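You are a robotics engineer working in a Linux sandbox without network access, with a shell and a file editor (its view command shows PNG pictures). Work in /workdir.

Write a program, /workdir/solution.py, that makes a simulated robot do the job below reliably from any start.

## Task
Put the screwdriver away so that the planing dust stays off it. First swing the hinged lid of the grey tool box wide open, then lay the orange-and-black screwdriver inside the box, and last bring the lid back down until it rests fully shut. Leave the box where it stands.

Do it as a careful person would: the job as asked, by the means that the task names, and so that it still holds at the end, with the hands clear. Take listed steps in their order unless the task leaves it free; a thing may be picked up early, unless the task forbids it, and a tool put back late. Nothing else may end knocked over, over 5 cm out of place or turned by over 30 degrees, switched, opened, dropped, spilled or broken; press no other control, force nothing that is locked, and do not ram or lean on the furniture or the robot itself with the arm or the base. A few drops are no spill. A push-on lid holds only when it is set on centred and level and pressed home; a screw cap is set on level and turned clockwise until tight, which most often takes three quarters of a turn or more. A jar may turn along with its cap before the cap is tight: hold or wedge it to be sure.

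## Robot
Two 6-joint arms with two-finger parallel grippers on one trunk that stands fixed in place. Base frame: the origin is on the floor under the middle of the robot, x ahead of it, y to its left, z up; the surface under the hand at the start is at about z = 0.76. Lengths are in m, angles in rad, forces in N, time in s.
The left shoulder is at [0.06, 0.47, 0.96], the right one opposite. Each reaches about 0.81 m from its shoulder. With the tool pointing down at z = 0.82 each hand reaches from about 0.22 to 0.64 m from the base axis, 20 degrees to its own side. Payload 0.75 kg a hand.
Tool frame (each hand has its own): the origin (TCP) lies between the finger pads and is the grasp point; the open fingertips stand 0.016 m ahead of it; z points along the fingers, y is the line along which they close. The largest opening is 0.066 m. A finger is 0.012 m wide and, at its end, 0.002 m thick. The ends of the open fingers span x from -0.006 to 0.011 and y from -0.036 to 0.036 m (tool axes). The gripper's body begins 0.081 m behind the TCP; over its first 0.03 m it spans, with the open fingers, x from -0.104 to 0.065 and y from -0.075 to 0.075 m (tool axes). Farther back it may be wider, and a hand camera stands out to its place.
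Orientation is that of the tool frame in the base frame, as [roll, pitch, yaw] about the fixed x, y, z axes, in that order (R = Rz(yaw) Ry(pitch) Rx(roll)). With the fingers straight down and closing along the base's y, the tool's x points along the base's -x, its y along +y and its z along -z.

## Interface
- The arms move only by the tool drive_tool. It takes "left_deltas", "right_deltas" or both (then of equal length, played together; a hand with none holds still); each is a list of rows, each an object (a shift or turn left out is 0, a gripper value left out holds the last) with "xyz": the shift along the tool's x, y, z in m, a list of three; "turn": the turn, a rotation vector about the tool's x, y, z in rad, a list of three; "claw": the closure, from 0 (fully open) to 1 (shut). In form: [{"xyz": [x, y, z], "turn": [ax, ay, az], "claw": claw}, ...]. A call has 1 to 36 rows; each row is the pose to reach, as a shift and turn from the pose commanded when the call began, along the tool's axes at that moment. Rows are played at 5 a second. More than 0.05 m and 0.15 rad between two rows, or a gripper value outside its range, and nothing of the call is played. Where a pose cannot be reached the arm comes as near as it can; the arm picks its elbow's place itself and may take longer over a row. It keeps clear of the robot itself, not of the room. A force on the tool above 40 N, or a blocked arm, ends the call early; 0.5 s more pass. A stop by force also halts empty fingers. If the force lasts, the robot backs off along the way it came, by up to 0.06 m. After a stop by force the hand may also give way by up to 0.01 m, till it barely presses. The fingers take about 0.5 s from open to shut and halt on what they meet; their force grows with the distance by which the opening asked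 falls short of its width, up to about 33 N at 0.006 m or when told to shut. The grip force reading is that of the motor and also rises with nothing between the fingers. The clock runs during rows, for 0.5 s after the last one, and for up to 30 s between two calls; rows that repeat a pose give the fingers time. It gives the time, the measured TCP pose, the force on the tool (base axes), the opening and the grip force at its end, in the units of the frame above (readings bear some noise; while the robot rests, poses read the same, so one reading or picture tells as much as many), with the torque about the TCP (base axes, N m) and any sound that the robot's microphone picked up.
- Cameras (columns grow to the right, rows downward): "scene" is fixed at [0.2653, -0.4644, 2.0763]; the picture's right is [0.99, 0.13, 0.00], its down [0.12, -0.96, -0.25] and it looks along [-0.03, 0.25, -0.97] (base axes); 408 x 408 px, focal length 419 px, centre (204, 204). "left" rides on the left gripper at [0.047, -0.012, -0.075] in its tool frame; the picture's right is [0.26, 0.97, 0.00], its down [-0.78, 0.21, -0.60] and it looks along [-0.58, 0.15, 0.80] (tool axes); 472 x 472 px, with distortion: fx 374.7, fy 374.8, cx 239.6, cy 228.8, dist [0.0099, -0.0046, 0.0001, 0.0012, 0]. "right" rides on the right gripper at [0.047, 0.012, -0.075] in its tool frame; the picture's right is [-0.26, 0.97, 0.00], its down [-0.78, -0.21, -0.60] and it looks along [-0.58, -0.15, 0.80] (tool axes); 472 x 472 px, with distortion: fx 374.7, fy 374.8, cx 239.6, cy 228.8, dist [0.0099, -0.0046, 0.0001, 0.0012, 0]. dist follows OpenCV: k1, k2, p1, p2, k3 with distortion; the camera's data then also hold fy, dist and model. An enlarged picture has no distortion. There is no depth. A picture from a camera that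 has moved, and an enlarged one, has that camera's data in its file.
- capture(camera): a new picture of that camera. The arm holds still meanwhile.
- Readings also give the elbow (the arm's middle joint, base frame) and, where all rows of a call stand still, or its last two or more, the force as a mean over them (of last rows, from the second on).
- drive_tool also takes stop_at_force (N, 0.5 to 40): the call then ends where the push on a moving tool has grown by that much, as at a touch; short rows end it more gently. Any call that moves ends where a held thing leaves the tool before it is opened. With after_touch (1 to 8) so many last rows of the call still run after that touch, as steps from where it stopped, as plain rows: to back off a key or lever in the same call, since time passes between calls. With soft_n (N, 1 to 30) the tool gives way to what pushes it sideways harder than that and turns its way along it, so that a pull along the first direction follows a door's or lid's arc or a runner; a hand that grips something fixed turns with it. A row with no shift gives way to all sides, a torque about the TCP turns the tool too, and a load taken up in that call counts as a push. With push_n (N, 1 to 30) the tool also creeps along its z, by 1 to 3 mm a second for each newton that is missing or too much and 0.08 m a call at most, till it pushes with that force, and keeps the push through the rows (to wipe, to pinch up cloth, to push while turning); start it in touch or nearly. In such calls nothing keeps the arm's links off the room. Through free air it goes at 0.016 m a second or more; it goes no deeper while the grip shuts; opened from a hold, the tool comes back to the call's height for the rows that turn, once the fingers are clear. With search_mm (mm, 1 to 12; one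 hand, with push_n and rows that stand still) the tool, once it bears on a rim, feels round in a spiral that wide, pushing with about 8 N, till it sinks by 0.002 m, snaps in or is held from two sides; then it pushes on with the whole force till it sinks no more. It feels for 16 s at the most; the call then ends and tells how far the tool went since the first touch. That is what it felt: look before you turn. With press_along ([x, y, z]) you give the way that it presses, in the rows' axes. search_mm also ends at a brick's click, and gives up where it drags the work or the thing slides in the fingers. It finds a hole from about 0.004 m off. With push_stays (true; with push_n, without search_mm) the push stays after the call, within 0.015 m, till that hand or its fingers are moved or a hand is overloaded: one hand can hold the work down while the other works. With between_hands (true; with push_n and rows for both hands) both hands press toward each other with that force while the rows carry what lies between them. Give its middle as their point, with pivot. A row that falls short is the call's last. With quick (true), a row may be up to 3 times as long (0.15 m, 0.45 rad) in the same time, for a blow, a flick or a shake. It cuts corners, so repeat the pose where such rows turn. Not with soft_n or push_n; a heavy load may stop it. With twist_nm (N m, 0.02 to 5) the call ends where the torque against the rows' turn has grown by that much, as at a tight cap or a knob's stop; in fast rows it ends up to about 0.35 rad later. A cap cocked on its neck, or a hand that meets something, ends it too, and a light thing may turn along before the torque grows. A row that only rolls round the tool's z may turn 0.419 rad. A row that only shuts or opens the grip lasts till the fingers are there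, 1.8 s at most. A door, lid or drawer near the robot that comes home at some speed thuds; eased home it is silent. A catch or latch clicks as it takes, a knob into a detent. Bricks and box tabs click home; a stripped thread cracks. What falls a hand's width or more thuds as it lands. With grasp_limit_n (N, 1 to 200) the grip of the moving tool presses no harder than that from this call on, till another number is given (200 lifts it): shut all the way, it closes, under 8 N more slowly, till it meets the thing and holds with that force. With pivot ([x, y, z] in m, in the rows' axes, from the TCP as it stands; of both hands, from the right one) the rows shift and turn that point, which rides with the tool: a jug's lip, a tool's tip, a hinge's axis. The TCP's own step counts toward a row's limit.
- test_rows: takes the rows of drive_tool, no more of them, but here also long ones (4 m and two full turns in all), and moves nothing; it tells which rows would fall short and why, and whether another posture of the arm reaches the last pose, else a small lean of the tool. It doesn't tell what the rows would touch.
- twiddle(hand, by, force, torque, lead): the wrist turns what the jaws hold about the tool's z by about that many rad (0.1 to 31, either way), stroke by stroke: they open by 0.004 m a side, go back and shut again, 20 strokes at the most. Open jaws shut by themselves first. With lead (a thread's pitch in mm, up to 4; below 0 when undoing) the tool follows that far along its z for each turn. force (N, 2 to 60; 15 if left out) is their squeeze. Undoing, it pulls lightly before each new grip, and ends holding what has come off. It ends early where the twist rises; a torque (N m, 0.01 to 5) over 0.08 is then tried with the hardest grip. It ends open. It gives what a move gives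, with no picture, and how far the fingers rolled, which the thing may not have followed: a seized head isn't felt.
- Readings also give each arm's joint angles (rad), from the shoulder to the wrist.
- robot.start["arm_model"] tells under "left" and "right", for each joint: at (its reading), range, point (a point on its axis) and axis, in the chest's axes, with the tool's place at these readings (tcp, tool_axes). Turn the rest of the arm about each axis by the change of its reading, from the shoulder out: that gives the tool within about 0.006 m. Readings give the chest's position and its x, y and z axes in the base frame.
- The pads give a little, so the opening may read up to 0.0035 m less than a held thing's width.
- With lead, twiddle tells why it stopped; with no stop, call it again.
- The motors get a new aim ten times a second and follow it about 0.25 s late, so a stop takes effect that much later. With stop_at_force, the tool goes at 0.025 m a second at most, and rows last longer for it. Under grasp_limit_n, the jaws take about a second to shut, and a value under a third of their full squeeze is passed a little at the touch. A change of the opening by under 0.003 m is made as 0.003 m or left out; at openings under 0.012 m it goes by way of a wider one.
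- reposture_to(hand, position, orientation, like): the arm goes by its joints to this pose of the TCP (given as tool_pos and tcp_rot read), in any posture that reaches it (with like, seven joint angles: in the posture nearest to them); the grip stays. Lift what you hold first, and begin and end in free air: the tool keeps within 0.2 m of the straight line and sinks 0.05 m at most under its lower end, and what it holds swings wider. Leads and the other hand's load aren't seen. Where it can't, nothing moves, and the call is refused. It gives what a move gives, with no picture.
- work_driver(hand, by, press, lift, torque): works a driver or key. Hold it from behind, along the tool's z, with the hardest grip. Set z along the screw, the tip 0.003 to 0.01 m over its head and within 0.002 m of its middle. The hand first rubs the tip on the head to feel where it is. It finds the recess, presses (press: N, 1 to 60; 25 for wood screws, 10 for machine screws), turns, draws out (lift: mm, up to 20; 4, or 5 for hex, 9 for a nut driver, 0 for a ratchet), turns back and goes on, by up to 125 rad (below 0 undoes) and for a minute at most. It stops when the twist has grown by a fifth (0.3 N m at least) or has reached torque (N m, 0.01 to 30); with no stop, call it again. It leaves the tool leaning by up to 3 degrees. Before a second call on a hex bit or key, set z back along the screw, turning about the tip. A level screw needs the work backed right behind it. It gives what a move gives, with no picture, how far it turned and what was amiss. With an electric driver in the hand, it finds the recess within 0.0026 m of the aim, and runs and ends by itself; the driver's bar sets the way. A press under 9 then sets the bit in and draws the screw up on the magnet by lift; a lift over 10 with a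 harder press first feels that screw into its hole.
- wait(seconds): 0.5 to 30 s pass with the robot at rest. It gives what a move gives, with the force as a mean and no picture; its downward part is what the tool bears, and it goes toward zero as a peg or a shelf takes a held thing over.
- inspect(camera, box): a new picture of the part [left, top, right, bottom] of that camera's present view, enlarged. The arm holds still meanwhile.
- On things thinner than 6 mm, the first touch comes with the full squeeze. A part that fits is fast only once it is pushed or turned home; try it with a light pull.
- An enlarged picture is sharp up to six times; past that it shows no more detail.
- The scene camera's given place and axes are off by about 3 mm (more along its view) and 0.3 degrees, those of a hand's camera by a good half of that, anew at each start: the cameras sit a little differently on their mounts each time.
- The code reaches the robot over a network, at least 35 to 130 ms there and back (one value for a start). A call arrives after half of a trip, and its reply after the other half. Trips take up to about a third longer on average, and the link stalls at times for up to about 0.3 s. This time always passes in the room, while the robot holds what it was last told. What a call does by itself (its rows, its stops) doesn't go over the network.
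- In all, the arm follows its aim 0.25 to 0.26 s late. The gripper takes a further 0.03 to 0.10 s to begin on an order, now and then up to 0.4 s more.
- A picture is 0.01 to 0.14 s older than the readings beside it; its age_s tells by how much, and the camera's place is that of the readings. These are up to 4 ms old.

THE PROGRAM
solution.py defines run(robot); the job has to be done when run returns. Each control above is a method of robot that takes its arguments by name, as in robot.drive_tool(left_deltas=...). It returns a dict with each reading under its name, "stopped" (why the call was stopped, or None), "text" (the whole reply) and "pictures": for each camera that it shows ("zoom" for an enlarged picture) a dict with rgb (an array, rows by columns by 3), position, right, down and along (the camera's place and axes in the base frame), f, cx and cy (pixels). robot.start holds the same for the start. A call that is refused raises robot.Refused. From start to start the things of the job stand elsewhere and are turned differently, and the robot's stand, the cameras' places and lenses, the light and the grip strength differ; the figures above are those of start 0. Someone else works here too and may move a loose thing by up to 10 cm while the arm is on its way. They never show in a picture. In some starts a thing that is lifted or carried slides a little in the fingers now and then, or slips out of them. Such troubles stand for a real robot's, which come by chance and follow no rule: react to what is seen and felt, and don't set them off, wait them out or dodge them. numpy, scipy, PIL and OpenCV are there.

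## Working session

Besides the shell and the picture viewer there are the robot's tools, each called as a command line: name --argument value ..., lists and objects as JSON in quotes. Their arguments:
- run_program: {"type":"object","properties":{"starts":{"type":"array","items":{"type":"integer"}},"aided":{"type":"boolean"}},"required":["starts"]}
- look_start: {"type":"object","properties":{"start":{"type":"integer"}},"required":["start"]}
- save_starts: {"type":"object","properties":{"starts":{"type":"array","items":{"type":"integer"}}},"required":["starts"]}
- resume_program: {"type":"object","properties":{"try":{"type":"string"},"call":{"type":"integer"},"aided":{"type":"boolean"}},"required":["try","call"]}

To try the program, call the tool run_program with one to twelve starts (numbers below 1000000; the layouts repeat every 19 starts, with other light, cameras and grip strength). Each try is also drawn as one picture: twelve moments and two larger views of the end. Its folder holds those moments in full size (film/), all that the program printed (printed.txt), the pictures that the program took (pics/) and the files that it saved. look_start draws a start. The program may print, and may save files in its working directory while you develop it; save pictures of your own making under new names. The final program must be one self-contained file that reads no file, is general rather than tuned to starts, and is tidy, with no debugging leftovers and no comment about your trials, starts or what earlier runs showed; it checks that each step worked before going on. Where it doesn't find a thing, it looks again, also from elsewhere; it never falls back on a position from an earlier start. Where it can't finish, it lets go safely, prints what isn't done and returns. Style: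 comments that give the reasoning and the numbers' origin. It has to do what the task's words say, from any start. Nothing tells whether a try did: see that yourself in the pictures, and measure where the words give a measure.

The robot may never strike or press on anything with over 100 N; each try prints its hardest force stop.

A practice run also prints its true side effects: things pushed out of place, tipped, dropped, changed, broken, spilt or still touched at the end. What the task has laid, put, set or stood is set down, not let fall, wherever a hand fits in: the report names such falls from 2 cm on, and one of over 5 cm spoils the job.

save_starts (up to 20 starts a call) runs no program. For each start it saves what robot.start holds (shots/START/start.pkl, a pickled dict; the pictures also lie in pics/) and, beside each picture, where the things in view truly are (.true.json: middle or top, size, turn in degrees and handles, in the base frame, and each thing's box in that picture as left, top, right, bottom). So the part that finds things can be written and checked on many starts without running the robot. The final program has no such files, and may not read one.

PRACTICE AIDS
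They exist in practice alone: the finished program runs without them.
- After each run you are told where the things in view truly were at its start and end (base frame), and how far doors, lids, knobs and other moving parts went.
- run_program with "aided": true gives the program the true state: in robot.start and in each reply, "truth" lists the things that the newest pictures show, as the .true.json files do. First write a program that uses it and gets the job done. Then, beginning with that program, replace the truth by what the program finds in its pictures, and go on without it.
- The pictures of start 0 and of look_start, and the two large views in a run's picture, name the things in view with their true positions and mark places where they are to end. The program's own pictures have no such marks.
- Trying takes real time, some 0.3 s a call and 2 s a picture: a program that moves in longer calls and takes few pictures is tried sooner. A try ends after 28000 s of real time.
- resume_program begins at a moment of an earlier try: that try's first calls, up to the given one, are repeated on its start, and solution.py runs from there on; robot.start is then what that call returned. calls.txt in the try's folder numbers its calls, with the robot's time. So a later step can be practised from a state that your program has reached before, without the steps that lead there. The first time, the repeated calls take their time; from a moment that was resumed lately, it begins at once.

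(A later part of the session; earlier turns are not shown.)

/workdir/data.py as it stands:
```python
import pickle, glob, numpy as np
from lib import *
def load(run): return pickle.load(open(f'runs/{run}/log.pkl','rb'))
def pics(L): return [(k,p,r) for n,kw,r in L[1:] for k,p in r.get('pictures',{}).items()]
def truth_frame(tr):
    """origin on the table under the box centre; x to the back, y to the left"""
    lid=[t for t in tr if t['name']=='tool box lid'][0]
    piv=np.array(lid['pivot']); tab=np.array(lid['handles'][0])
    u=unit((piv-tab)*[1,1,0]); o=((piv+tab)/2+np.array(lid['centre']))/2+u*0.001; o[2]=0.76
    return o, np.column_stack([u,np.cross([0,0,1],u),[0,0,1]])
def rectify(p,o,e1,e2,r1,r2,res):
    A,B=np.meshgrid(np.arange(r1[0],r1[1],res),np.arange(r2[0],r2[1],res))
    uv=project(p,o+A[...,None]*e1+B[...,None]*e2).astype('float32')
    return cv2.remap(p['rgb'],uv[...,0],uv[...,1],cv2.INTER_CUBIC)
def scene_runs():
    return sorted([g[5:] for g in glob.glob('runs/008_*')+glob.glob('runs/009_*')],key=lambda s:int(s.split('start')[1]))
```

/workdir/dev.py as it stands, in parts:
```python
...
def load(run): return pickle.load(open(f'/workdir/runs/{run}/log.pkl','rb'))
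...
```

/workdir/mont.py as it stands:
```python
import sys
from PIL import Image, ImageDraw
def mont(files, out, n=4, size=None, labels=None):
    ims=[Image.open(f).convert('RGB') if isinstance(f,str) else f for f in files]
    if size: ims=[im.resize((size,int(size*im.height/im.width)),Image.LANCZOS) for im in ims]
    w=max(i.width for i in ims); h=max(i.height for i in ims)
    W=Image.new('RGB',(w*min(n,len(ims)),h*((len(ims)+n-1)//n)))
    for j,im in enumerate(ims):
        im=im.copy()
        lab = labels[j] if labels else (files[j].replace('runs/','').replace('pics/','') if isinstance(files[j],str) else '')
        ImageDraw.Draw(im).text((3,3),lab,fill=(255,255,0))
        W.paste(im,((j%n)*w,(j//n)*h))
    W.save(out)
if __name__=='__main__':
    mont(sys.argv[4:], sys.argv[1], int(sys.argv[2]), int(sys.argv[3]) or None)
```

```bash
cd /workdir && cat src/c_box.py src/d_driver.py
```

```text
# ---------------------------------------------------------------- seeing the box

# The box frame has its origin on the table under the box's middle, x toward the hinge, y to the
# robot's left. All sizes of the box are measured from pictures of it.
HALF_WIDTH, HALF_LENGTH = 0.1038, 0.2
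FLOOR_Z, RIM_Z, LID_Z = 0.003, 0.124, 0.179
HINGE = vec(0.106, 0, RIM_Z)
WIDE_OPEN = 105    # degrees, at the hinge's stop


def on_lid(point, degrees):
    """Where a point of the shut lid is when the lid stands open by that angle."""
    return HINGE + (point - HINGE) @ about_y(degrees).T


class BoxEdges:
    """Points, 4 mm apart, on the straight edges that the box shows in a picture."""

    def __init__(self):
        self.rows = []
        wide, long, front = HALF_WIDTH, HALF_LENGTH, (-1, 0, 0)
        for y, z, weight in ((0.0922, 0.128, 2), (0.1322, 0.128, 2)):    # latch plates on the lid
            self.add(True, (-0.1083, y, z), (-0.1083, y, 0.1417), front, weight)
        self.add(True, (-0.1083, 0.095, 0.1437), (-0.1083, 0.129, 0.1437), front)
        for y in (0.0894, 0.1352):                                       # and on the body
            self.add(False, (-0.1078, y, 0.096), (-0.1078, y, 0.114), front, 2)
        self.add(False, (-0.1078, 0.092, 0.0938), (-0.1078, 0.132, 0.0938), front)
        for y, z in ((0.156, 0.105), (0.1443, 0.105), (0.1314, 0.085), (0.1194, 0.085)):    # ribs
            self.add(False, (-0.1047, y, 0.015), (-0.1055, y, z), front, 0.4, facing=0.4)
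        self.add(False, (-0.1057, 0.146, 0.1067), (-0.1057, 0.154, 0.1067), front, facing=0.4)
        # The tab, a rounded bar that is lighter than the lid.
        self.add(True, (-0.1056, 0.002, 0.1295), (-0.1056, 0.027, 0.1295), (-0.5, 0, -1), 1.5,
                 radius=0.0042, lighter=(0.5, 0, 1), facing=0.2)
        self.add(True, (-wide, 0.002, 0.1337), (-wide, 0.027, 0.1337), (-1, 0, 1),
                 lighter=(-1, 0, -1), facing=0.7)
        self.add(True, (-0.1056, 0.0306, 0.128), (-0.1056, 0.0306, 0.131), (-0.5, 1, 0), 2,
                 radius=0.0042, lighter=(0, -1, 0), facing=0.6)
        # The lid's rim, lighter than what lies under it.
        for near, far in ((0.04, 0.08), (0.145, 0.18)):
            self.add(True, (-wide, near, RIM_Z), (-wide, far, RIM_Z), front, 1.5, lighter=UP)
        self.add(True, (-0.08, long, RIM_Z), (0.08, long, RIM_Z), (0, 1, 0), lighter=UP)
        # The body's foot, darker than the table.
        self.add(False, (-0.0976, 0.002, FLOOR_Z), (-0.0976, 0.11, FLOOR_Z), front, 0.5, lighter=-UP)
        self.add(False, (-0.08, 0.1941, FLOOR_Z), (0.08, 0.1941, FLOOR_Z), (0, 1, 0), 0.5, lighter=-UP)
        for y in (0.0998, 0.1806):                                       # panels on the lid
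            self.add(True, (-0.054, y, 0.1811), (0.054, y, 0.1811), UP, facing=0.15)
        self.add(True, (-0.075, 0.1851, 0.1658), (0.075, 0.1851, 0.1658), (0, 1, 1), radius=0.0132)
        for side in (-1, 1):
            self.add(True, (side * 0.065, 0.11, 0.1811), (side * 0.065, 0.17, 0.1811), UP, facing=0.15)
            self.add(True, (side * 0.0889, 0.002, 0.1658), (side * 0.0889, 0.175, 0.1658),
                     (side, 0, 1), 0.7, radius=0.0132)
            self.add(True, (side * 0.0894, 0.1856, 0.128), (side * 0.0877, 0.1839, 0.165),
                     (side, 1, 0), radius=0.0144)
            self.add(False, (side * 0.0832, 0.1797, 0.01), (side * 0.0894, 0.1856, 0.118),
                     (side, 1, 0), 0.7, radius=0.0144)
        # Rims that show only while the lid is off them.
        first_rim = len(self.rows)
        for side in (-1, 1):
            self.add(False, (side * 0.103, 0.002, 0.123), (side * 0.103, 0.18, 0.123), UP, 0.7, facing=-1)
        self.add(False, (-0.085, 0.199, 0.123), (0.085, 0.199, 0.123), UP, facing=-1)
        self.add(True, (-0.103, 0.002, RIM_Z), (-0.103, 0.18, RIM_Z), (1, 0, 0), 0.7, facing=-0.12)
        self.add(True, (-0.085, 0.199, RIM_Z), (0.085, 0.199, RIM_Z), (0, -1, 0), facing=-0.12)
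        (self.lid, self.points, self.along, self.outward, self.lighter, self.weight, self.radius,
         self.facing) = (np.array(column) for column in zip(*self.rows))
        self.rim = np.arange(len(self.rows)) >= first_rim

    def add(self, lid, begin, end, outward, weight=1.0, radius=0.0, lighter=(0, 0, 0), facing=None):
        """An edge of the box's left half, and its mirror image. A sharp edge shows when `outward`
        points at the camera by more than the cosine `facing`. A rounded one is given by its axis
        and shows as an outline, where that lies so near to `outward`."""
        begin, end = vec(*begin), vec(*end)
        facing = facing or (0.72 if radius else 0.12)
        for mirror in (vec(1, 1, 1), vec(1, -1, 1)):
            for point in np.linspace(begin, end, max(2, int(np.linalg.norm(end - begin) / 0.004))):
                self.rows.append((lid, point * mirror, unit(end - begin) * mirror,
                                  unit(vec(*outward)) * mirror, lighter * mirror, weight, radius, facing))

    def seen_from(self, eye, degrees):
        """Index, place, direction and lighter side of the points that show from `eye`."""
        swing = about_y(degrees)
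        points = np.where(self.lid[:, None], on_lid(self.points, degrees), self.points)
        along, outward, lighter = (np.where(self.lid[:, None], v @ swing.T, v)
                                   for v in (self.along, self.outward, self.lighter))
        sight = eye - points
        square = sight - along * np.sum(sight * along, 1, keepdims=True)
        sine = np.minimum(self.radius / np.linalg.norm(square, axis=1), 0.9)[:, None]
        aside = unit(np.cross(along, square))
        aside *= np.sign(np.sum(aside * outward, 1, keepdims=True))
        normal = aside * np.sqrt(1 - sine ** 2) + unit(square) * sine
        points = points + normal * self.radius[:, None]
        shows = np.sum(np.where(self.radius[:, None] > 0, normal, unit(sight)) * outward, 1) > self.facing
        if degrees < 1.5:
            shows &= ~self.rim
        shows &= ~self.walled_off(eye, points, 0.008, RIM_Z)
        shows &= ~self.walled_off(on_lid(eye, -degrees), on_lid(points, -degrees), LID_Z - 0.005, RIM_Z)
        index = np.flatnonzero(shows)
        return index, points[index], along[index], lighter[index] * (degrees < 60)

    @staticmethod
    def walled_off(eye, points, closed_z, open_z):
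        """Which points lie behind a wall of the shell that is closed at one height and open at the
        other. The shell is taken some millimetres too small, so that it spares its own edges."""
        corners = np.array([[-0.096, -0.192, closed_z], [0.096, 0.192, open_z]])
        cuts = (corners[:, None] - eye) / (points - eye + 1e-12)
        enter, leave = cuts.min(0).max(1), cuts.max(0).min(1)
        mouth = cuts[1, :, 2]
        return (enter < leave) & (leave > 0) & (((enter < 1) & (enter != mouth))
                                                | ((leave < 1) & (leave != mouth)))


BOX_EDGES = BoxEdges()


class Photo:
    """A picture without its lens distortion, and the camera's pose in the base frame."""

    def __init__(self, picture):
        self.focal = vec(picture["f"], picture.get("fy", picture["f"]))
        self.centre = vec(picture["cx"], picture["cy"]) - 0.5
        self.rgb = picture["rgb"]
        if "dist" in picture:
            lens = np.r_[np.c_[np.diag(self.focal), self.centre], [[0, 0, 1]]]
            self.rgb = cv2.undistort(self.rgb, lens, np.array(picture["dist"]))
        self.pos = np.array(picture["position"])
        self.rot = Rotation.from_matrix(
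            np.column_stack([picture["right"], picture["down"], picture["along"]])).as_matrix()

    def pixels(self, local):
        """Columns and rows of points that are given in the camera's axes."""
        return self.centre + self.focal * local[..., :2] / np.maximum(local[..., 2:], 1e-3)

    def rays(self, pixels):
        """Directions of sight in the base frame, each of length 1 along the camera's axis."""
        flat = (pixels - self.centre) / self.focal
        return np.concatenate([flat, np.ones_like(flat[..., :1])], -1) @ self.rot.T


def finger_mask(hand):
    """Where the open or nearly open fingers stand in their own camera's picture."""
    inward = (2 * JAW - hand.gap) * 2000    # px; each jaw moves 4 px a millimetre
    near = [(0, 92), (120 + inward, 92 + inward / 3), (124 + inward, 140 + inward / 3),
            (0, 320 + 4 * inward)]
    far = [(342 - inward, 195), (356 - inward, 155), (480, 207), (480, 472), (390 - 2 * inward, 472)]
    mask = np.zeros((472, 480), np.uint8)
    cv2.fillPoly(mask, [np.int32(near), np.int32(far)], 1)
    mask = cv2.dilate(mask, np.ones((13, 13)))
    return (mask if hand.side == "left" else mask[:, ::-1])[:, :472] > 0


class BoxFit:
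    """Fits the box's edges to those of a picture.

    The state has seven numbers: the camera's shift and its turn about `pivot`, both in the box
    frame and counted from the believed pose, and the lid's angle in degrees. `spread` tells how far
    the first six may be off, and keeps the fit in place where the picture leaves it open."""

    def __init__(self, photo, box_pos, box_rot, pivot, spread, hidden=False):
        self.photo, self.pivot, self.spread = photo, pivot, spread
        self.eye, self.axes = box_rot.T @ (photo.pos - box_pos), box_rot.T @ photo.rot
        self.hidden = np.pad(np.zeros(np.subtract(photo.rgb.shape[:2], 8), bool), 4,
                             constant_values=True) | hidden
        # In the logarithm an edge is as strong in the shade as in the sun.
        shade = np.log(photo.rgb.mean(2, dtype=np.float32) + 15)
        self.slopes = {blur: np.dstack([ndimage.gaussian_filter(shade, blur, order)
                                        for order in ((0, 1), (1, 0))])
                       * np.float32(blur ** 0.5) * ~self.hidden[..., None] for blur in (1.2, 2.5)}

    def leeway(self, believed):
        """A shut lid is held at its angle; any other may be some degrees off."""
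        return np.r_[self.spread, 3 if believed[6] else 0.01]

    def camera(self, state):
        spin = turn(state[3:6])
        return self.pivot + spin @ (self.eye - self.pivot) + state[:3], spin @ self.axes

    def edges(self, state):
        """The edge points as this state shows them: pixels, normals (toward the lighter side where
        that is known), whether it is known, weights, and how the pixels move with the state."""
        eye, axes = self.camera(state)
        index, points, along, lighter = BOX_EDGES.seen_from(eye, state[6])
        local = (points - eye) @ axes
        pixels = self.photo.pixels(local)
        keep = (local[:, 2] > 0.03) & (np.abs(pixels - self.photo.centre).max(1) < 330)
        index, points, along, lighter, local, pixels = (
            v[keep] for v in (index, points, along, lighter, local, pixels))

        def drift(motion):
            return (self.photo.pixels(local + 1e-5 * motion @ axes) - pixels) / 1e-5

        tangent = drift(along)
        normal = unit(tangent + 1e-9) @ [[0, 1], [-1, 0]]
        normal[np.sum(drift(lighter) * normal, 1) < 0] *= -1
        weight = BOX_EDGES.weight[index] * np.clip(np.linalg.norm(tangent, axis=1) / 2000, 0.15, 1.5)
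        swing = np.cross([0, np.radians(1), 0], points - HINGE) * BOX_EDGES.lid[index, None]
        motions = [*-np.eye(3), *(np.cross(points - self.pivot - state[:3], axis) for axis in np.eye(3)),
                   swing]
        return pixels, normal, lighter.any(1), weight, np.stack([drift(m) for m in motions], -1)

    def match(self, state, reach, blur):
        """For each point in view the offset, within `reach` px along its normal, of the picture's
        edge and that edge's clearness from 0 to 1; then the weights and the Jacobian."""
        pixels, normal, sided, weight, moves = self.edges(state)
        column, row = np.clip(pixels, 0, np.subtract(self.hidden.shape[::-1], 1)).astype(int).T
        pixels, normal, sided, weight, moves = (v[~self.hidden[row, column]]
                                                for v in (pixels, normal, sided, weight, moves))
        tangent, offsets = normal @ [[0, -1], [1, 0]], np.linspace(-reach, reach, 17)
        probes = pixels[:, None] + normal[:, None] * offsets[:, None]
        slope = np.zeros(probes.shape)
        for slide in (-3, 0, 3) if len(probes) else ():
            slope += cv2.remap(self.slopes[blur], np.float32(probes + slide * tangent[:, None]), None,
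                               cv2.INTER_LINEAR) / 3
        across = np.sum(slope * normal[:, None], 2)
        strength = np.where(sided[:, None], across, np.abs(across))
        strength = np.maximum(strength - np.abs(np.sum(slope * tangent[:, None], 2)), 0)
        best = np.argmax(strength * np.exp(-0.7 * (offsets / reach) ** 2), 1)
        strength = strength[np.arange(len(best)), best]
        clear = strength / (strength + 0.015) * (best > 0) * (best < 16)
        return offsets[best], clear, weight, np.einsum("pi,pij->pj", normal, moves)

    def refine(self, state, believed, reach=14):
        """The fit next to `state`, as (score, share of the edges found, state)."""
        leeway = self.leeway(believed)
        for reach in np.minimum((14, 9, 6, 4, 3, 3), reach):
            offset, clear, weight, jacobian = self.match(state, reach, 2.5 if reach > 4 else 1.2)
            step = np.zeros(7)
            for _ in range(4):
                trust = weight * (2 * clear / reach) ** 2 / (1 + (3 * (offset - jacobian @ step) / reach) ** 2)
                step = np.linalg.solve(jacobian.T @ (jacobian * trust[:, None]) + np.diag(leeway ** -2),
                                       jacobian.T @ (trust * offset) - (state - believed) / leeway ** 2)
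            state = state + step
        offset, clear, weight, _ = self.match(state, 3, 1.2)
        found = weight @ (clear * np.exp(-0.5 * (offset / 1.5) ** 2))
        # Texture alone gives a point about 0.15; ten points' worth of doubt spoils a fit on scraps.
        score = found - 0.15 * weight.sum() - 0.5 * np.sum(((state - believed) / leeway) ** 2)
        return score, found / (weight.sum() + 5), state

    def search(self, starts, believed, cell):
        """The best fit around any of these states. Each is first slid over the picture, by up to 14
        cells of `cell` px, on maps of the edges that run in each of 24 directions."""
        maps = []
        for angle in np.arange(24) * np.pi / 12:
            across, lengthwise = np.moveaxis(self.slopes[2.5 if cell > 2 else 1.2] @ about_z(np.degrees(angle))[:2, :2], 2, 0)
            strength = np.maximum(across - 1.5 * np.abs(lengthwise), 0)
            clear = cv2.dilate(strength / (strength + 0.02), np.ones((2 * cell + 1, 2 * cell + 1)))
            maps.append(np.pad(np.where(self.hidden, 0.15, clear)[::cell, ::cell], 30, constant_values=0.15))
        maps = np.float32(maps)
        maps = np.concatenate([0.85 * np.maximum(maps, np.roll(maps, 12, 0)), maps]) - 0.15
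        slides, rated = np.arange(-14, 15, 2), []
        for state in starts:
            pixels, normal, sided, weight, moves = self.edges(state)
            way = np.rint(np.arctan2(normal[:, 1], normal[:, 0]) * 12 / np.pi).astype(int) % 24 + 24 * sided
            column, row = np.clip(np.rint(pixels / cell).astype(int) + 30, 14, maps.shape[1] - 15).T
            scores = np.tensordot(weight, maps[way[:, None, None], row[:, None, None] + slides[:, None],
                                               column[:, None, None] + slides], 1)
            slide = slides[list(np.unravel_index(scores.argmax(), scores.shape))][::-1] * cell
            gain = np.tensordot(weight, moves[..., :3], 1) / (weight.sum() + 1e-9) * self.spread[:3]
            state = state + np.r_[np.linalg.pinv(gain) @ slide * self.spread[:3], 0, 0, 0, 0]
            rated.append((scores.max() - 0.5 * np.sum(((state - believed) / self.leeway(believed)) ** 2), state))
        rated.sort(key=lambda entry: -entry[0])
        return max((self.refine(state, believed, 5 * cell) for _, state in rated[:25]), key=lambda fit: fit[0])


# ---------------------------------------------------------------- seeing the screwdriver

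# The handle's two orange parts as (place along the axis, radius), measured from pictures. Places
# count from the middle of the black grip toward the tip.
BUTT = [(-0.045, 0.002), (-0.0439, 0.008), (-0.0412, 0.0132), (-0.0369, 0.0161), (-0.0282, 0.0159)]
COLLAR = [(0.0343, 0.0121), (0.0509, 0.0133), (0.0557, 0.0108), (0.0581, 0.005)]
AXIS_Z = 0.015       # of the lying handle above what it lies on
ORANGE_SPAN = 0.082    # between the middles of butt and collar
COMPASS = np.array([[np.cos(a), np.sin(a)] for a in np.arange(16) * np.pi / 8])


def lathe(profile):
    """Points and normals of the surface that a profile sweeps about the x axis."""
    place, radius = np.array(profile).T
    ring = np.array([[0, np.cos(a), np.sin(a)] for a in np.arange(48) * np.pi / 24])
    slope = np.stack([-np.gradient(radius), np.gradient(place)], 1)
    points = place[:, None, None] * vec(1, 0, 0) + radius[:, None, None] * ring
    normals = unit(slope[:, :1, None] * vec(1, 0, 0) + slope[:, 1:, None] * ring)
    return points.reshape(-1, 3), normals.reshape(-1, 3)


ORANGE_PARTS = lathe(BUTT), lathe(COLLAR)


def orange_pairs(photo, level, slack):
    """Pairs of orange patches that have about the size and spacing of butt and collar if they lie
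    at this height. Each patch is given as its pixels and its middle in the base frame."""
    red, green, blue = np.moveaxis(cv2.GaussianBlur(np.float32(photo.rgb), (0, 0), 0.7) + 8, 2, 0)
    # The logarithm of red over blue is about 1.0 on the handle and 0.2 on the brown table; the
    # picture's median takes out the camera's colour cast. Sunlit wood is yellower than the handle.
    hue = np.log(red / blue)
    labels, _ = ndimage.label((hue > np.clip(np.median(hue), 0, 0.3) + 0.42) & (green < 0.7 * red))
    patches = []
    for label, window in enumerate(ndimage.find_objects(labels), 1):
        # The handle tints the wood beside it, but faintly.
        glow = (red - blue)[window] * (labels[window] == label)
        parts, _ = ndimage.label(glow > 0.42 * np.percentile(glow[glow > 0], 90))
        pixels = np.argwhere(parts == np.bincount(parts.ravel())[1:].argmax() + 1)
        pixels = (pixels + [window[0].start, window[1].start])[:, ::-1]
        ray = photo.rays(pixels.mean(0))
        depth = (level - photo.pos[2]) / ray[2]
        area = len(pixels) * (depth / photo.focal[0]) ** 2    # about 500 mm2 for either part
        if depth > 0 and 1.2e-4 < area < 16e-4:
            patches.append((pixels, photo.pos + depth * ray))
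    return [(one, other) for one in patches for other in patches
            if abs(np.linalg.norm(one[1] - other[1]) / ORANGE_SPAN - 1) < slack]


def fit_screwdriver(photo, level, doubt):
    """The middle of the grip and the handle's axes (x toward the tip) in the base frame, or None.
    The outlines of butt and collar are fitted to the orange patches, taken both ways round. The
    axis is believed to lie at the height `level`, give or take `doubt`; the size tells the rest."""
    fits = []
    for patches in orange_pairs(photo, level, 0.15 + 12 * doubt):
        butt, collar = patches[0][1], patches[1][1]
        scale = np.linalg.norm(butt - photo.pos) / photo.focal[0]    # m a pixel
        reaches = [pixels @ COMPASS.T for pixels, _ in patches]
        # Where the picture's border cuts a patch, its outline says nothing.
        ends = np.concatenate([pixels[reach.argmax(0)] for (pixels, _), reach in zip(patches, reaches)])
        whole = (ends.min(1) > 3) & np.all(ends < np.subtract(photo.rgb.shape[1::-1], 4), 1)
        outline = np.concatenate([reach.max(0) + 0.4 for reach in reaches])

        def misses(pose):
            axes, drawn = about_z(pose[3]) @ about_y(pose[4]), []
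            for points, normals in ORANGE_PARTS:
                sight = pose[:3] + points @ axes.T - photo.pos
                facing = np.sum(sight * (normals @ axes.T), 1) < 0
                drawn.append((photo.pixels(sight[facing] @ photo.rot) @ COMPASS.T).max(0))
            # In mm. Lying on its tip, the handle slopes by some degrees.
            return np.r_[((np.concatenate(drawn) - outline) * scale * 1000)[whole],
                         (pose[2] - level) / doubt, pose[4] / 3]

        guess = np.r_[0.56 * butt + 0.44 * collar, heading(collar - butt), 0]
        fit = optimize.least_squares(misses, guess, loss="soft_l1", x_scale=[0.003] * 3 + [3, 3], max_nfev=30)
        if whole.sum() >= 20:
            fits.append((np.mean(np.abs(fit.fun)), fit.x))
    miss, pose = min(fits, key=lambda fit: fit[0], default=(np.inf, None))
    return (pose[:3], about_z(pose[3])) if miss < 1.6 else None
```

```bash
cd /workdir && ls runs | tail -20; cat runs/034_start2/printed.txt | cut -c1-260; diff <(cat src/a_head.py src/b_arm.py src/c_box.py src/d_driver.py src/e_job.py src/z_dev.py) solution.py
```

```text
020_start10
021_start10
022_start10
022_start8
023_start8
024_start8
025_start8
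026_start0
026_start10
026_start8
027_start0
027_start10
027_start8
028_start0
029_start1
030_start6
031_start2
032_start2
033_start2
034_start2
   .. 1 locate_box score 49 share 0.74 [11.6 -5.5 -0.1] [-0.  -0.  -4.4] lid 0.0 (-0.0)
2 swing_to r [ -67 -295  308] lag [-59 106 130] F [13  1 -3] g66.0 | box [0.364, 0.057] -86 t0 lid -0.0
3 come_to_see r [ -69 -288  156] lag [ 0  1 -2] F [ 3 -2  5] g66.0 | box [0.364, 0.057] -86 t0 lid -0.0
   .. 4 sight score 69 share 0.73 [-35.9   4.5 -14.5] [-3.8 -0.8  7.7] lid -0.1 (-0.0)
5 swing_to l [-196  -17  301] lag [137 447 132] F [-1  0  5] g66.0 | box [0.364, 0.057] -86 t0 lid -0.0
6 come_to_see l [-191  -19  197] lag [ 3 -1  1] F [-2 -2  6] g66.0 | box [0.364, 0.057] -86 t0 lid -0.0
   .. 7 sight score 50 share 0.79 [-14.4  -8.8   5.9] [ 1.9 -1.9 -1.5] lid 0.0 (-0.0)
8 open_lid r [ -69 -241  125] lag [3 2 1] F [-8 -4  7] g66.0 | box [0.364, 0.057] -86 t0 lid -0.0
   .. 9 sight score 51 share 0.78 [-3.   3.3  1.5] [0.  0.3 0.6] lid -0.0 (-0.0)
10 open_lid r [ -68 -221  116] lag [3 2 2] F [-8 -5  7] g0.0 | box [0.364, 0.057] -86 t0 lid -0.0
11 pinch_lid l [-153  -18  175] lag [ 2 -2  8] F [-1 -6  1] g66.0 | box [0.364, 0.057] -86 t0 lid -0.0
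   .. 12 sight score 70 share 0.68 [ 1.2 -2.8 -2.1] [-0.1 -0.3  0.1] lid -0.0 (-0.0)
13 pinch_lid l [-131  -19  168] lag [ 1 -1  6] F [-1 -5  3] g66.0 | box [0.364, 0.057] -86 t0 lid -0.0
   .. 14 sight score 83 share 0.73 [1.2 2.9 0.3] [-0.1 -0.  -0.8] lid -0.0 (-0.0)
15 pinch_lid l [-130  -16  156] lag [ 0 -3  4] F [ 0 14  5] g66.0 | box [0.364, 0.057] -86 t0 lid -0.0
   .. 16 sight score 99 share 0.71 [-0.9  0.3 -0.1] [-0.1  0.2  0.1] lid -0.0 (-0.0)
17 pinch_lid l [-131  -18  154] lag [ 0 -3  5] F [ 1 15  5] g66.0 | box [0.364, 0.057] -86 t0 lid -0.0
   .. 18 sight score 92 share 0.66 [-0.8  0.5 -0.5] [-0.2 -0.3  0.2] lid 0.0 (-0.0)
19 pinch_lid l [-118  -18  153] lag [ 4 -2  5] F [-3  9  4] g66.0 | box [0.364, 0.057] -86 t0 lid -0.0
   .. 20 sight score 89 share 0.64 [ 0.1  0.4 -0.3] [ 0.1 -0.2 -0.1] lid 0.0 (-0.0)
21 pinch_lid l [-118  -19  153] lag [ 4 -1  5] F [-4 13  6] g54.1 | box [0.365, 0.057] -86 t0 lid -0.0
   REL pinched lower [-105.6  -19.4  124.5] upper [-98.  -19.3 178. ] pitch 8.1 yaw -0.0 (read 7.8 0.4) grip 29.9 T [0.03, 0.3, -0.18] Bpitch 8.1 yaw 90.0
23 pull_catch l [-115  -15  153] lag [ 0 -5 13] F [-3  3 -1] g53.9 r [ -63 -218  115] lag [-5  9  1] F [ -4 -18   8] g0.0 | box [0.368, 0.061] -86 t0 lid -0.0
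   REL half lower [-105.1  -19.4  124.6] upper [-97.6 -19.6 178. ] pitch 7.9 yaw 0.7 (read 7.7 1.3) grip 30.3 T [-0.18, -0.09, -0.3] Bpitch 8.0 yaw 88.5
25 pull_catch l [-112  -10  153] lag [ -2 -10  21] F [-3 -6 -7] g54.1 r [ -61 -210  114] lag [-9 12  0] F [ -5 -24  11] g0.0 | box [0.371, 0.069] -86 t0 lid -0.0
   REL full lower [-105.7  -21.8  124.5] upper [-98.3 -22.6 178.1] pitch 7.8 yaw 2.0 (read 7.6 2.4) grip 29.4 T [-0.17, -0.42, 0.08] Bpitch 7.8 yaw 87.7
27 pull_catch l [-112  -10  153] lag [ -2 -10  25] F [ -3   4 -10] g54.1 r [ -61 -209  114] lag [-10  12  -1] F [ -6 -22  14] g0.0 | box [0.371, 0.07] -86 t0 lid 0.0
   REL pull 0 lower [-105.8  -22.4  124.4] upper [-98.2 -23.6 177.9] pitch 8.0 yaw 2.3 (read 7.7 2.6) grip 30.2 T [-0.26, -0.57, -0.01] Bpitch 7.8 yaw 87.7
29 pull_catch l [-112  -10  153] lag [ -2 -11  29] F [ -4  -1 -12] g54.1 r [ -61 -209  113] lag [-10  12  -1] F [ -4 -21  14] g0.0 | box [0.371, 0.07] -86 t0 lid 0.0
   REL pull 1 lower [-105.9  -22.7  124.5] upper [-98.3 -24.3 178. ] pitch 8.0 yaw 2.4 (read 7.7 2.6) grip 29.2 T [-0.26, -0.71, 0.1] Bpitch 7.8 yaw 87.7
31 pull_catch l [-112   -9  153] lag [ -2 -12  33] F [ -3  -4 -16] g54.3 r [ -62 -207  111] lag [-9 11 -1] F [ -3 -22  14] g0.0 | box [0.371, 0.072] -86 t0 lid 0.1
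   REL pull 2 lower [-106.   -23.1  124.5] upper [-98.1 -24.9 178.2] pitch 8.3 yaw 2.9 (read 8.1 2.9) grip 30.2 T [-0.18, -0.66, 0.16] Bpitch 7.8 yaw 87.6
33 pull_catch l [-112   -8  153] lag [ -2 -12  37] F [ -2  -3 -20] g54.3 r [ -63 -206  109] lag [-8 11  0] F [ -4 -19  13] g0.0 | box [0.371, 0.072] -86 t0 lid 0.1
   REL pull 3 lower [-106.2  -23.1  124.5] upper [-98.1 -25.2 178.1] pitch 8.4 yaw 3.0 (read 8.1 2.9) grip 30.4 T [-0.27, -0.71, 0.04] Bpitch 7.9 yaw 87.7
35 pull_catch l [-111   -8  154] lag [ -2 -13  40] F [ -2  -6 -23] g54.3 r [ -63 -205  109] lag [-9 11  0] F [ -5 -20  13] g0.0 | box [0.371, 0.073] -86 t0 lid 0.1
   REL pull 4 lower [-105.7  -23.4  124.7] upper [-97.5 -25.3 178.4] pitch 8.5 yaw 3.3 (read 8.3 3.2) grip 30.1 T [-0.41, -0.81, -0.01] Bpitch 7.9 yaw 87.8
37 pull_catch l [-112   -7  154] lag [ -2 -13  44] F [ -1  -2 -25] g54.3 r [ -63 -204  109] lag [-9 11 -1] F [ -5 -19  13] g0.0 | box [0.372, 0.073] -87 t0 lid 0.1
   REL pull 5 lower [-106.4  -23.4  124.4] upper [-98.  -25.5 178. ] pitch 8.8 yaw 3.6 (read 8.5 3.3) grip 29.5 T [-0.51, -0.72, -0.1] Bpitch 7.8 yaw 87.8
39 pull_catch l [-111   -7  154] lag [ -3 -14  48] F [  0  -1 -27] g54.6 r [ -63 -204  108] lag [-9 11 -1] F [ -4 -20  15] g0.0 | box [0.372, 0.074] -87 t0 lid 0.1
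   REL pull 6 lower [-106.   -23.3  124.3] upper [-97.4 -25.7 178.2] pitch 8.8 yaw 3.9 (read 8.6 3.5) grip 30.5 T [-0.64, -0.52, -0.3] Bpitch 7.8 yaw 87.8
41 pull_catch l [-111   -6  154] lag [ -3 -15  52] F [  0   1 -29] g54.6 r [ -63 -203  107] lag [-8 11 -1] F [ -5 -20  14] g0.0 | box [0.373, 0.074] -87 t0 lid 0.1
   REL pull 7 lower [-106.3  -23.1  124.3] upper [-97.4 -25.7 178.1] pitch 9.2 yaw 4.3 (read 8.7 3.7) grip 30.0 T [-0.64, -0.4, -0.33] Bpitch 7.9 yaw 87.9
43 pull_catch l [-110   -6  154] lag [ -3 -15  56] F [  0  -2 -32] g54.8 r [ -63 -202  107] lag [-8 11 -1] F [ -5 -19  14] g0.0 | box [0.372, 0.075] -87 t0 lid 0.1
   REL pull 8 lower [-106.2  -23.   124.4] upper [-97.4 -25.9 178.4] pitch 9.0 yaw 4.4 (read 8.7 3.8) grip 30.2 T [-0.69, -0.34, -0.35] Bpitch 7.8 yaw 87.9
45 pull_catch l [-111   -5  155] lag [ -3 -15  59] F [  0   0 -32] g54.8 r [ -64 -202  105] lag [-8 11  0] F [ -4 -20  14] g0.0 | box [0.372, 0.075] -87 t0 lid 0.1
   REL pull 9 lower [-106.2  -23.5  124. ] upper [-97.7 -26.9 178. ] pitch 8.7 yaw 4.7 (read 8.7 4.0) grip 30.3 T [-0.67, -0.31, -0.24] Bpitch 7.9 yaw 87.9
47 pull_catch l [-110   -5  156] lag [ -4 -15  62] F [  1  -2 -35] g54.8 r [ -64 -201  105] lag [-8 11  0] F [ -4 -20  14] g0.0 | box [0.373, 0.076] -87 t0 lid 0.1
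   REL pull 10 lower [-106.1  -23.   124.3] upper [-97.4 -26.5 178.2] pitch 8.8 yaw 5.0 (read 8.7 4.1) grip 29.9 T [-0.67, -0.29, -0.27] Bpitch 7.9 yaw 88.0
49 pull_catch l [-109   -4  156] lag [ -4 -16  66] F [  1  -5 -38] g55.0 r [ -64 -200  105] lag [-8 10 -1] F [ -5 -22  13] g0.0 | box [0.374, 0.077] -88 t1 lid 0.1
   REL pull 11 lower [-105.9  -23.5  123.7] upper [-97.4 -27.3 178. ] pitch 8.5 yaw 5.5 (read 8.6 4.3) grip 29.8 T [-0.63, -0.33, -0.27] Bpitch 7.8 yaw 87.9
51 pull_catch l [-109   -4  156] lag [ -4 -17  70] F [-1  0 -3] g55.0 r [ -64 -200  105] lag [-8 11 -1] F [0 2 0] g0.0 | box [0.373, 0.077] -87 t1 lid 0.1
   !! 51 stopped in row 2 (left hand): the force on the tool passed its limit at 40 N (the readings are from after the stop); the commanded pose is now the measured one
Trying to open the lid: x.
52 withdraw r [ -66 -259  100] lag [0 0 5] F [  8   4 -11] g0.0 | box [0.373, 0.077] -87 t1 lid 0.0
53 withdraw r [ -69 -260  276] lag [3 2 9] F [ 2 -1 -9] g0.0 | box [0.373, 0.077] -87 t1 lid 0.0
54 swing_to r [-305 -726  377] lag [202 484 -92] F [ 2 -1 -7] g0.0 | box [0.372, 0.077] -87 t1 lid 0.0
55 withdraw l [-166   -8  163] lag [-2  0 -7] F [ 2 14  6] g66.0 | box [0.372, 0.077] -87 t0 lid -0.0
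56 withdraw l [-169  -11  261] lag [ 1  2 13] F [ 1  0 -7] g66.0 | box [0.372, 0.077] -87 t0 lid -0.0
57 swing_to l [-174  648  393] lag [  56 -654 -120] F [ 1  2 -4] g66.0 | box [0.372, 0.077] -87 t0 lid -0.0
Not done: open the lid; lay the screwdriver in the box; shut the lid.
737c737
<     if not 0.054 < left.gap < 0.063:    # 0.055 from tab to top, taken aslant
---
>     if not 0.051 < left.gap < 0.063:    # 0.055 from tab to top, taken aslant
791c791
<     hold_pos = vec(-0.068, -HALF_LENGTH, 0.108) - hold_rot[:, 2] * TIP
---
>     hold_pos = vec(-0.068, -HALF_LENGTH, 0.114) - hold_rot[:, 2] * TIP
1117a1118,1146
> 
> def rel(rig, tag, lid=0):
>     left = rig.left
>     st = _sight(left, [np.r_[G[0] - left.pos, 0, 0, 0, 0]], False)
>     if st is None: print('  no fit'); return
>     p, R = left.pos + st[:3], turn(st[3:6]) @ left.rot
>     g = left.gap / 2
>     lo, hi = p + R @ vec(0, -g, TIP), p + R @ vec(0, g, TIP)
>     z = R[:, 2]; zr = left.rot[:, 2]
>     print('   REL', tag, 'lower', (lo * 1000).round(1), 'upper', (hi * 1000).round(1), 'pitch %.1f yaw %.1f' % (-np.degrees(np.arcsin(z[2])), heading(z)), '(read %.1f %.1f)' % (-np.degrees(np.arcsin(zr[2])), heading(zr)), 'grip', left.reading('gripper_force'), 'T', left.reading('wrist_torque'), 'Bpitch %.1f yaw %.1f' % (-np.degrees(np.arcsin(rig.right.rot[2, 2])), heading(rig.right.rot[:, 2])))
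> G = [None]
> def pull_catch(rig, grip_pos, harder):
>     left, right = rig.left, rig.right; G[0] = grip_pos
>     def both(a, b): return rig.drive({left: left.aim_by(a), right: right.aim_by(b)}, step=0.003)
>     rel(rig, 'pinched')
>     dx = -0.2
>     both([0, 0, 0.008], [dx * 0.011, 0.011, -0.001]); rel(rig, 'half')
>     both([0, 0, 0.008], [dx * 0.011, 0.011, -0.002]); rel(rig, 'full')
>     for pull in range(14):
>         ok = both([0, 0, 0.004], [dx * 0.0007, 0.0007, -0.0015 if pull < 4 else -0.0005])
>         if left.gap < 0.05 or not ok: break
>         if TRUTH['tool box lid']['now'] > 1: print('POP'); raise SystemExit
>         rel(rig, 'pull %d' % pull)
>     raise Unfinished('x')
> _sight = RAW['sight']
> 
> PINCH_ROT = side_on(0, 8)
> PINCH_POS = vec(-0.106, -0.018, 0.1195) - PINCH_ROT @ vec(0, -JAW, TIP)
> ATTEMPTS = 1
```

```bash
cd /workdir && cat dev.py; cat torq.py | head -40; python3 - <<'E'
import pickle, numpy as np
L = pickle.load(open('runs/034_start2/log.pkl','rb'))
np.set_printoptions(precision=3, suppress=True, linewidth=200)
for i in (21,25,33,41,49,51,52):
    c,kw,r,m = L[i]
    print(i, c, r['left_joint angles'], r['right_joint angles'])
    for t in r['truth']:
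        if 'box' in t['name']: print('    ', {k:v for k,v in t.items() if k not in ('box',)})
print(L[51][2]['text'])
E
```

```text
import pickle, glob, sys, time, types
exec(''.join(open(f'/workdir/src/{n}.py').read() for n in ('a_head','b_arm','c_box')))
import os
for n in ('d_driver','e_job'):
    if os.path.exists(f'/workdir/src/{n}.py'): exec(open(f'/workdir/src/{n}.py').read())
from PIL import Image
from mont import mont
np.set_printoptions(precision=3, suppress=True, linewidth=220)
def load(run): return pickle.load(open(f'/workdir/runs/{run}/log.pkl','rb'))
def scene_runs(): return sorted([g[5:] for g in glob.glob('runs/008_*')+glob.glob('runs/009_*')],key=lambda s:int(s.split('start')[1]))
LAY=pickle.load(open('/workdir/layouts.pkl','rb'))
def tr(r,name):
    for t in r.get('truth') or []:
        if t['name']==name: return t
def draw(fit,state,k=1.0):
    im=cv2.resize((255*(fit.photo.rgb/255.)**.6).astype('uint8'),None,fx=k,fy=k)
    px=fit.edges(state)[0]; c,r=np.clip(px,0,np.subtract(fit.hidden.shape[::-1],1)).astype(int).T; px=px[~fit.hidden[r,c]]
    off,cl,w,_=fit.match(state,3,1.2)
    for u,o in zip(px,cl*np.exp(-.5*(off/1.5)**2)): cv2.circle(im,tuple(int(round(a)) for a in (u+.5)*k-.5),1,(0,255,0) if o>.25 else (255,0,0),-1)
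    return Image.fromarray(im)
def walk(run):
    """yields (i, control, kw, merged readings, state, next state)"""
    L=load(run); R={}; T={}
    for i,(c,kw,r,st) in enumerate(L):
        R.update(r)
        for t in r.get('truth') or []: T[t['name']]=t
        yield i,c,kw,dict(R,truth=list(T.values())),st,(L[i+1][3] if i+1<len(L) else st)
from data import *
import sys
def torq(run,side):
    L=load(run); last=dict(L[0][2]); kin=Kin(last['arm_model'][side]); qp=None
    for j,(n,kw,r) in enumerate(L[1:],1):
        last.update(r)
        if n in('capture','inspect'): continue
        if side+'_deltas' not in kw and kw.get('hand')!=side and n!='wait': continue
        q=np.array(last[side+'_joint angles'])[kin.idx]; p,R,pts,axs=kin.fk(q)
        F=np.array(last[side+'_force']); M=np.array(last[side+'_wrist_torque'])
        tau=np.cross(axs,p-pts)@F+axs@M
        J=np.cross(axs,p-pts)
        # perpendicular force from joints 4,5 only
        Fp=np.linalg.solve(np.vstack([J[3],J[4],R[:,2]]),[tau[3],tau[4],0])
        dq=np.zeros(6) if qp is None else q-qp; qp=q
        print(j,'tau',tau.round(2),'dq',''.join('+' if d>.004 else '-' if d<-.004 else '.' for d in dq),'Fperp',Fp.round(1),'F',F,'M',M)
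if __name__=='__main__': torq(*sys.argv[1:])
21 drive_tool [1.573, 0.698, 0.0, 1.63, -1.361, 1.529, 0.796] [0.335, 0.522, 0.0, 2.316, 1.934, 1.381, -1.272]
     {'name': 'tool box lid', 'centre': [0.364, 0.057, 0.927], 'handles': [[0.258, 0.049, 0.891]], 'moves': 'turns', 'axis': [-0.07, 1.0, 0.0], 'pivot': [0.471, 0.065, 0.885], 'now': -0.0, 'shut_open': [0.0, 105.0]}
     {'name': 'tool box', 'centre': [0.365, 0.057, 0.822], 'size': [0.4, 0.208, 0.123], 'yaw': -86.0, 'tilt': 0, 'foot_top_z': [0.76, 0.883]}
25 drive_tool [1.559, 0.696, 0.0, 1.637, -1.347, 1.545, 0.782] [0.377, 0.532, 0.0, 2.311, 2.018, 1.363, -1.29]
     {'name': 'tool box lid', 'centre': [0.369, 0.069, 0.927], 'handles': [[0.264, 0.061, 0.891]], 'moves': 'turns', 'axis': [-0.07, 1.0, 0.0], 'pivot': [0.476, 0.076, 0.885], 'now': -0.0, 'shut_open': [0.0, 105.0]}
     {'name': 'tool box', 'centre': [0.371, 0.069, 0.822], 'size': [0.4, 0.208, 0.123], 'yaw': -86.0, 'tilt': 0, 'foot_top_z': [0.76, 0.883]}
33 drive_tool [1.557, 0.689, 0.0, 1.639, -1.335, 1.545, 0.752] [0.391, 0.55, 0.0, 2.306, 2.032, 1.365, -1.306]
     {'name': 'tool box lid', 'centre': [0.37, 0.072, 0.927], 'handles': [[0.264, 0.065, 0.891]], 'moves': 'turns', 'axis': [-0.07, 1.0, 0.0], 'pivot': [0.477, 0.079, 0.885], 'now': 0.1, 'shut_open': [0.0, 105.0]}
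     {'name': 'tool box', 'centre': [0.371, 0.072, 0.822], 'size': [0.4, 0.208, 0.123], 'yaw': -86.0, 'tilt': 0, 'foot_top_z': [0.76, 0.883]}
41 drive_tool [1.553, 0.684, 0.0, 1.639, -1.321, 1.546, 0.731] [0.401, 0.559, 0.0, 2.3, 2.039, 1.367, -1.309]
     {'name': 'tool box lid', 'centre': [0.372, 0.074, 0.927], 'handles': [[0.266, 0.069, 0.891]], 'moves': 'turns', 'axis': [-0.05, 1.0, 0.0], 'pivot': [0.478, 0.08, 0.884], 'now': 0.1, 'shut_open': [0.0, 105.0]}
     {'name': 'tool box', 'centre': [0.373, 0.074, 0.822], 'size': [0.4, 0.208, 0.123], 'yaw': -87.0, 'tilt': 0, 'foot_top_z': [0.76, 0.883]}
49 drive_tool [1.55, 0.681, 0.0, 1.637, -1.318, 1.555, 0.693] [0.412, 0.567, 0.0, 2.299, 2.049, 1.367, -1.316]
     {'name': 'tool box lid', 'centre': [0.373, 0.075, 0.93], 'handles': [[0.267, 0.071, 0.894]], 'moves': 'turns', 'axis': [-0.04, 1.0, 0.01], 'pivot': [0.48, 0.08, 0.886], 'now': 0.1, 'shut_open': [0.0, 105.0]}
     {'name': 'tool box', 'centre': [0.374, 0.077, 0.824], 'size': [0.4, 0.208, 0.123], 'yaw': -88.0, 'tilt': 1, 'foot_top_z': [0.76, 0.888]}
51 drive_tool [1.548, 0.679, 0.0, 1.635, -1.311, 1.553, 0.702] [0.412, 0.569, 0.0, 2.297, 2.049, 1.367, -1.316]
     {'name': 'tool box lid', 'centre': [0.373, 0.077, 0.928], 'handles': [[0.267, 0.072, 0.893]], 'moves': 'turns', 'axis': [-0.05, 1.0, 0.0], 'pivot': [0.479, 0.082, 0.884], 'now': 0.1, 'shut_open': [0.0, 105.0]}
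     {'name': 'tool box', 'centre': [0.373, 0.077, 0.823], 'size': [0.4, 0.208, 0.123], 'yaw': -87.0, 'tilt': 1, 'foot_top_z': [0.76, 0.886]}
52 drive_tool [1.55, 0.679, 0.0, 1.635, -1.311, 1.553, 0.702] [0.213, 0.571, 0.0, 2.349, 1.861, 1.429, -1.332]
     {'name': 'tool box lid', 'centre': [0.373, 0.077, 0.928], 'handles': [[0.267, 0.072, 0.893]], 'moves': 'turns', 'axis': [-0.05, 1.0, 0.0], 'pivot': [0.479, 0.082, 0.884], 'now': 0.0, 'shut_open': [0.0, 105.0]}
     {'name': 'tool box', 'centre': [0.373, 0.077, 0.823], 'size': [0.4, 0.208, 0.123], 'yaw': -87.0, 'tilt': 1, 'foot_top_z': [0.76, 0.886]}
time_s: 45.4
left_tool_pos: [0.2623, 0.0512, 0.9128]
left_tcp_rot: [1.774, -0.056, 1.747]
left_force: [-1.1, 0.3, -3.1]
left_wrist_torque: [-0.02, -0.73, 0.01]
left_finger_gap: 0.055
left_gripper_force: 30.1
left_joint angles: [1.548, 0.679, 0.0, 1.635, -1.311, 1.553, 0.702]
left_elbow: [0.065, 0.235, 1.1559]
right_tool_pos: [0.3489, -0.154, 0.8782]
right_tcp_rot: [1.642, -0.01, 3.04]
right_force: [-0.4, 2.5, 0.2]
right_wrist_torque: [-0.18, 0.01, -0.13]
right_finger_gap: 0.0
right_gripper_force: 23.2
right_joint angles: [0.412, 0.569, 0.0, 2.297, 2.049, 1.367, -1.316]
right_elbow: [0.2541, -0.3849, 1.181]
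left joints allow a turn about the tool's z of: [1.047, -2.269]
right joints allow a turn about the tool's z of: [4.363, -1.745]
chest position: [0.0002, -0.0001, 0.9598]
chest axes: [[1.0, 0.0, 0.0], [0.0, 1.0, 0.0], [0.0, 0.0, 1.0]]
stops so far: 1, the hardest at 40 N
stopped in row 2 (left hand): the force on the tool passed its limit at 40 N (the readings are from after the stop); the commanded pose is now the measured one
```

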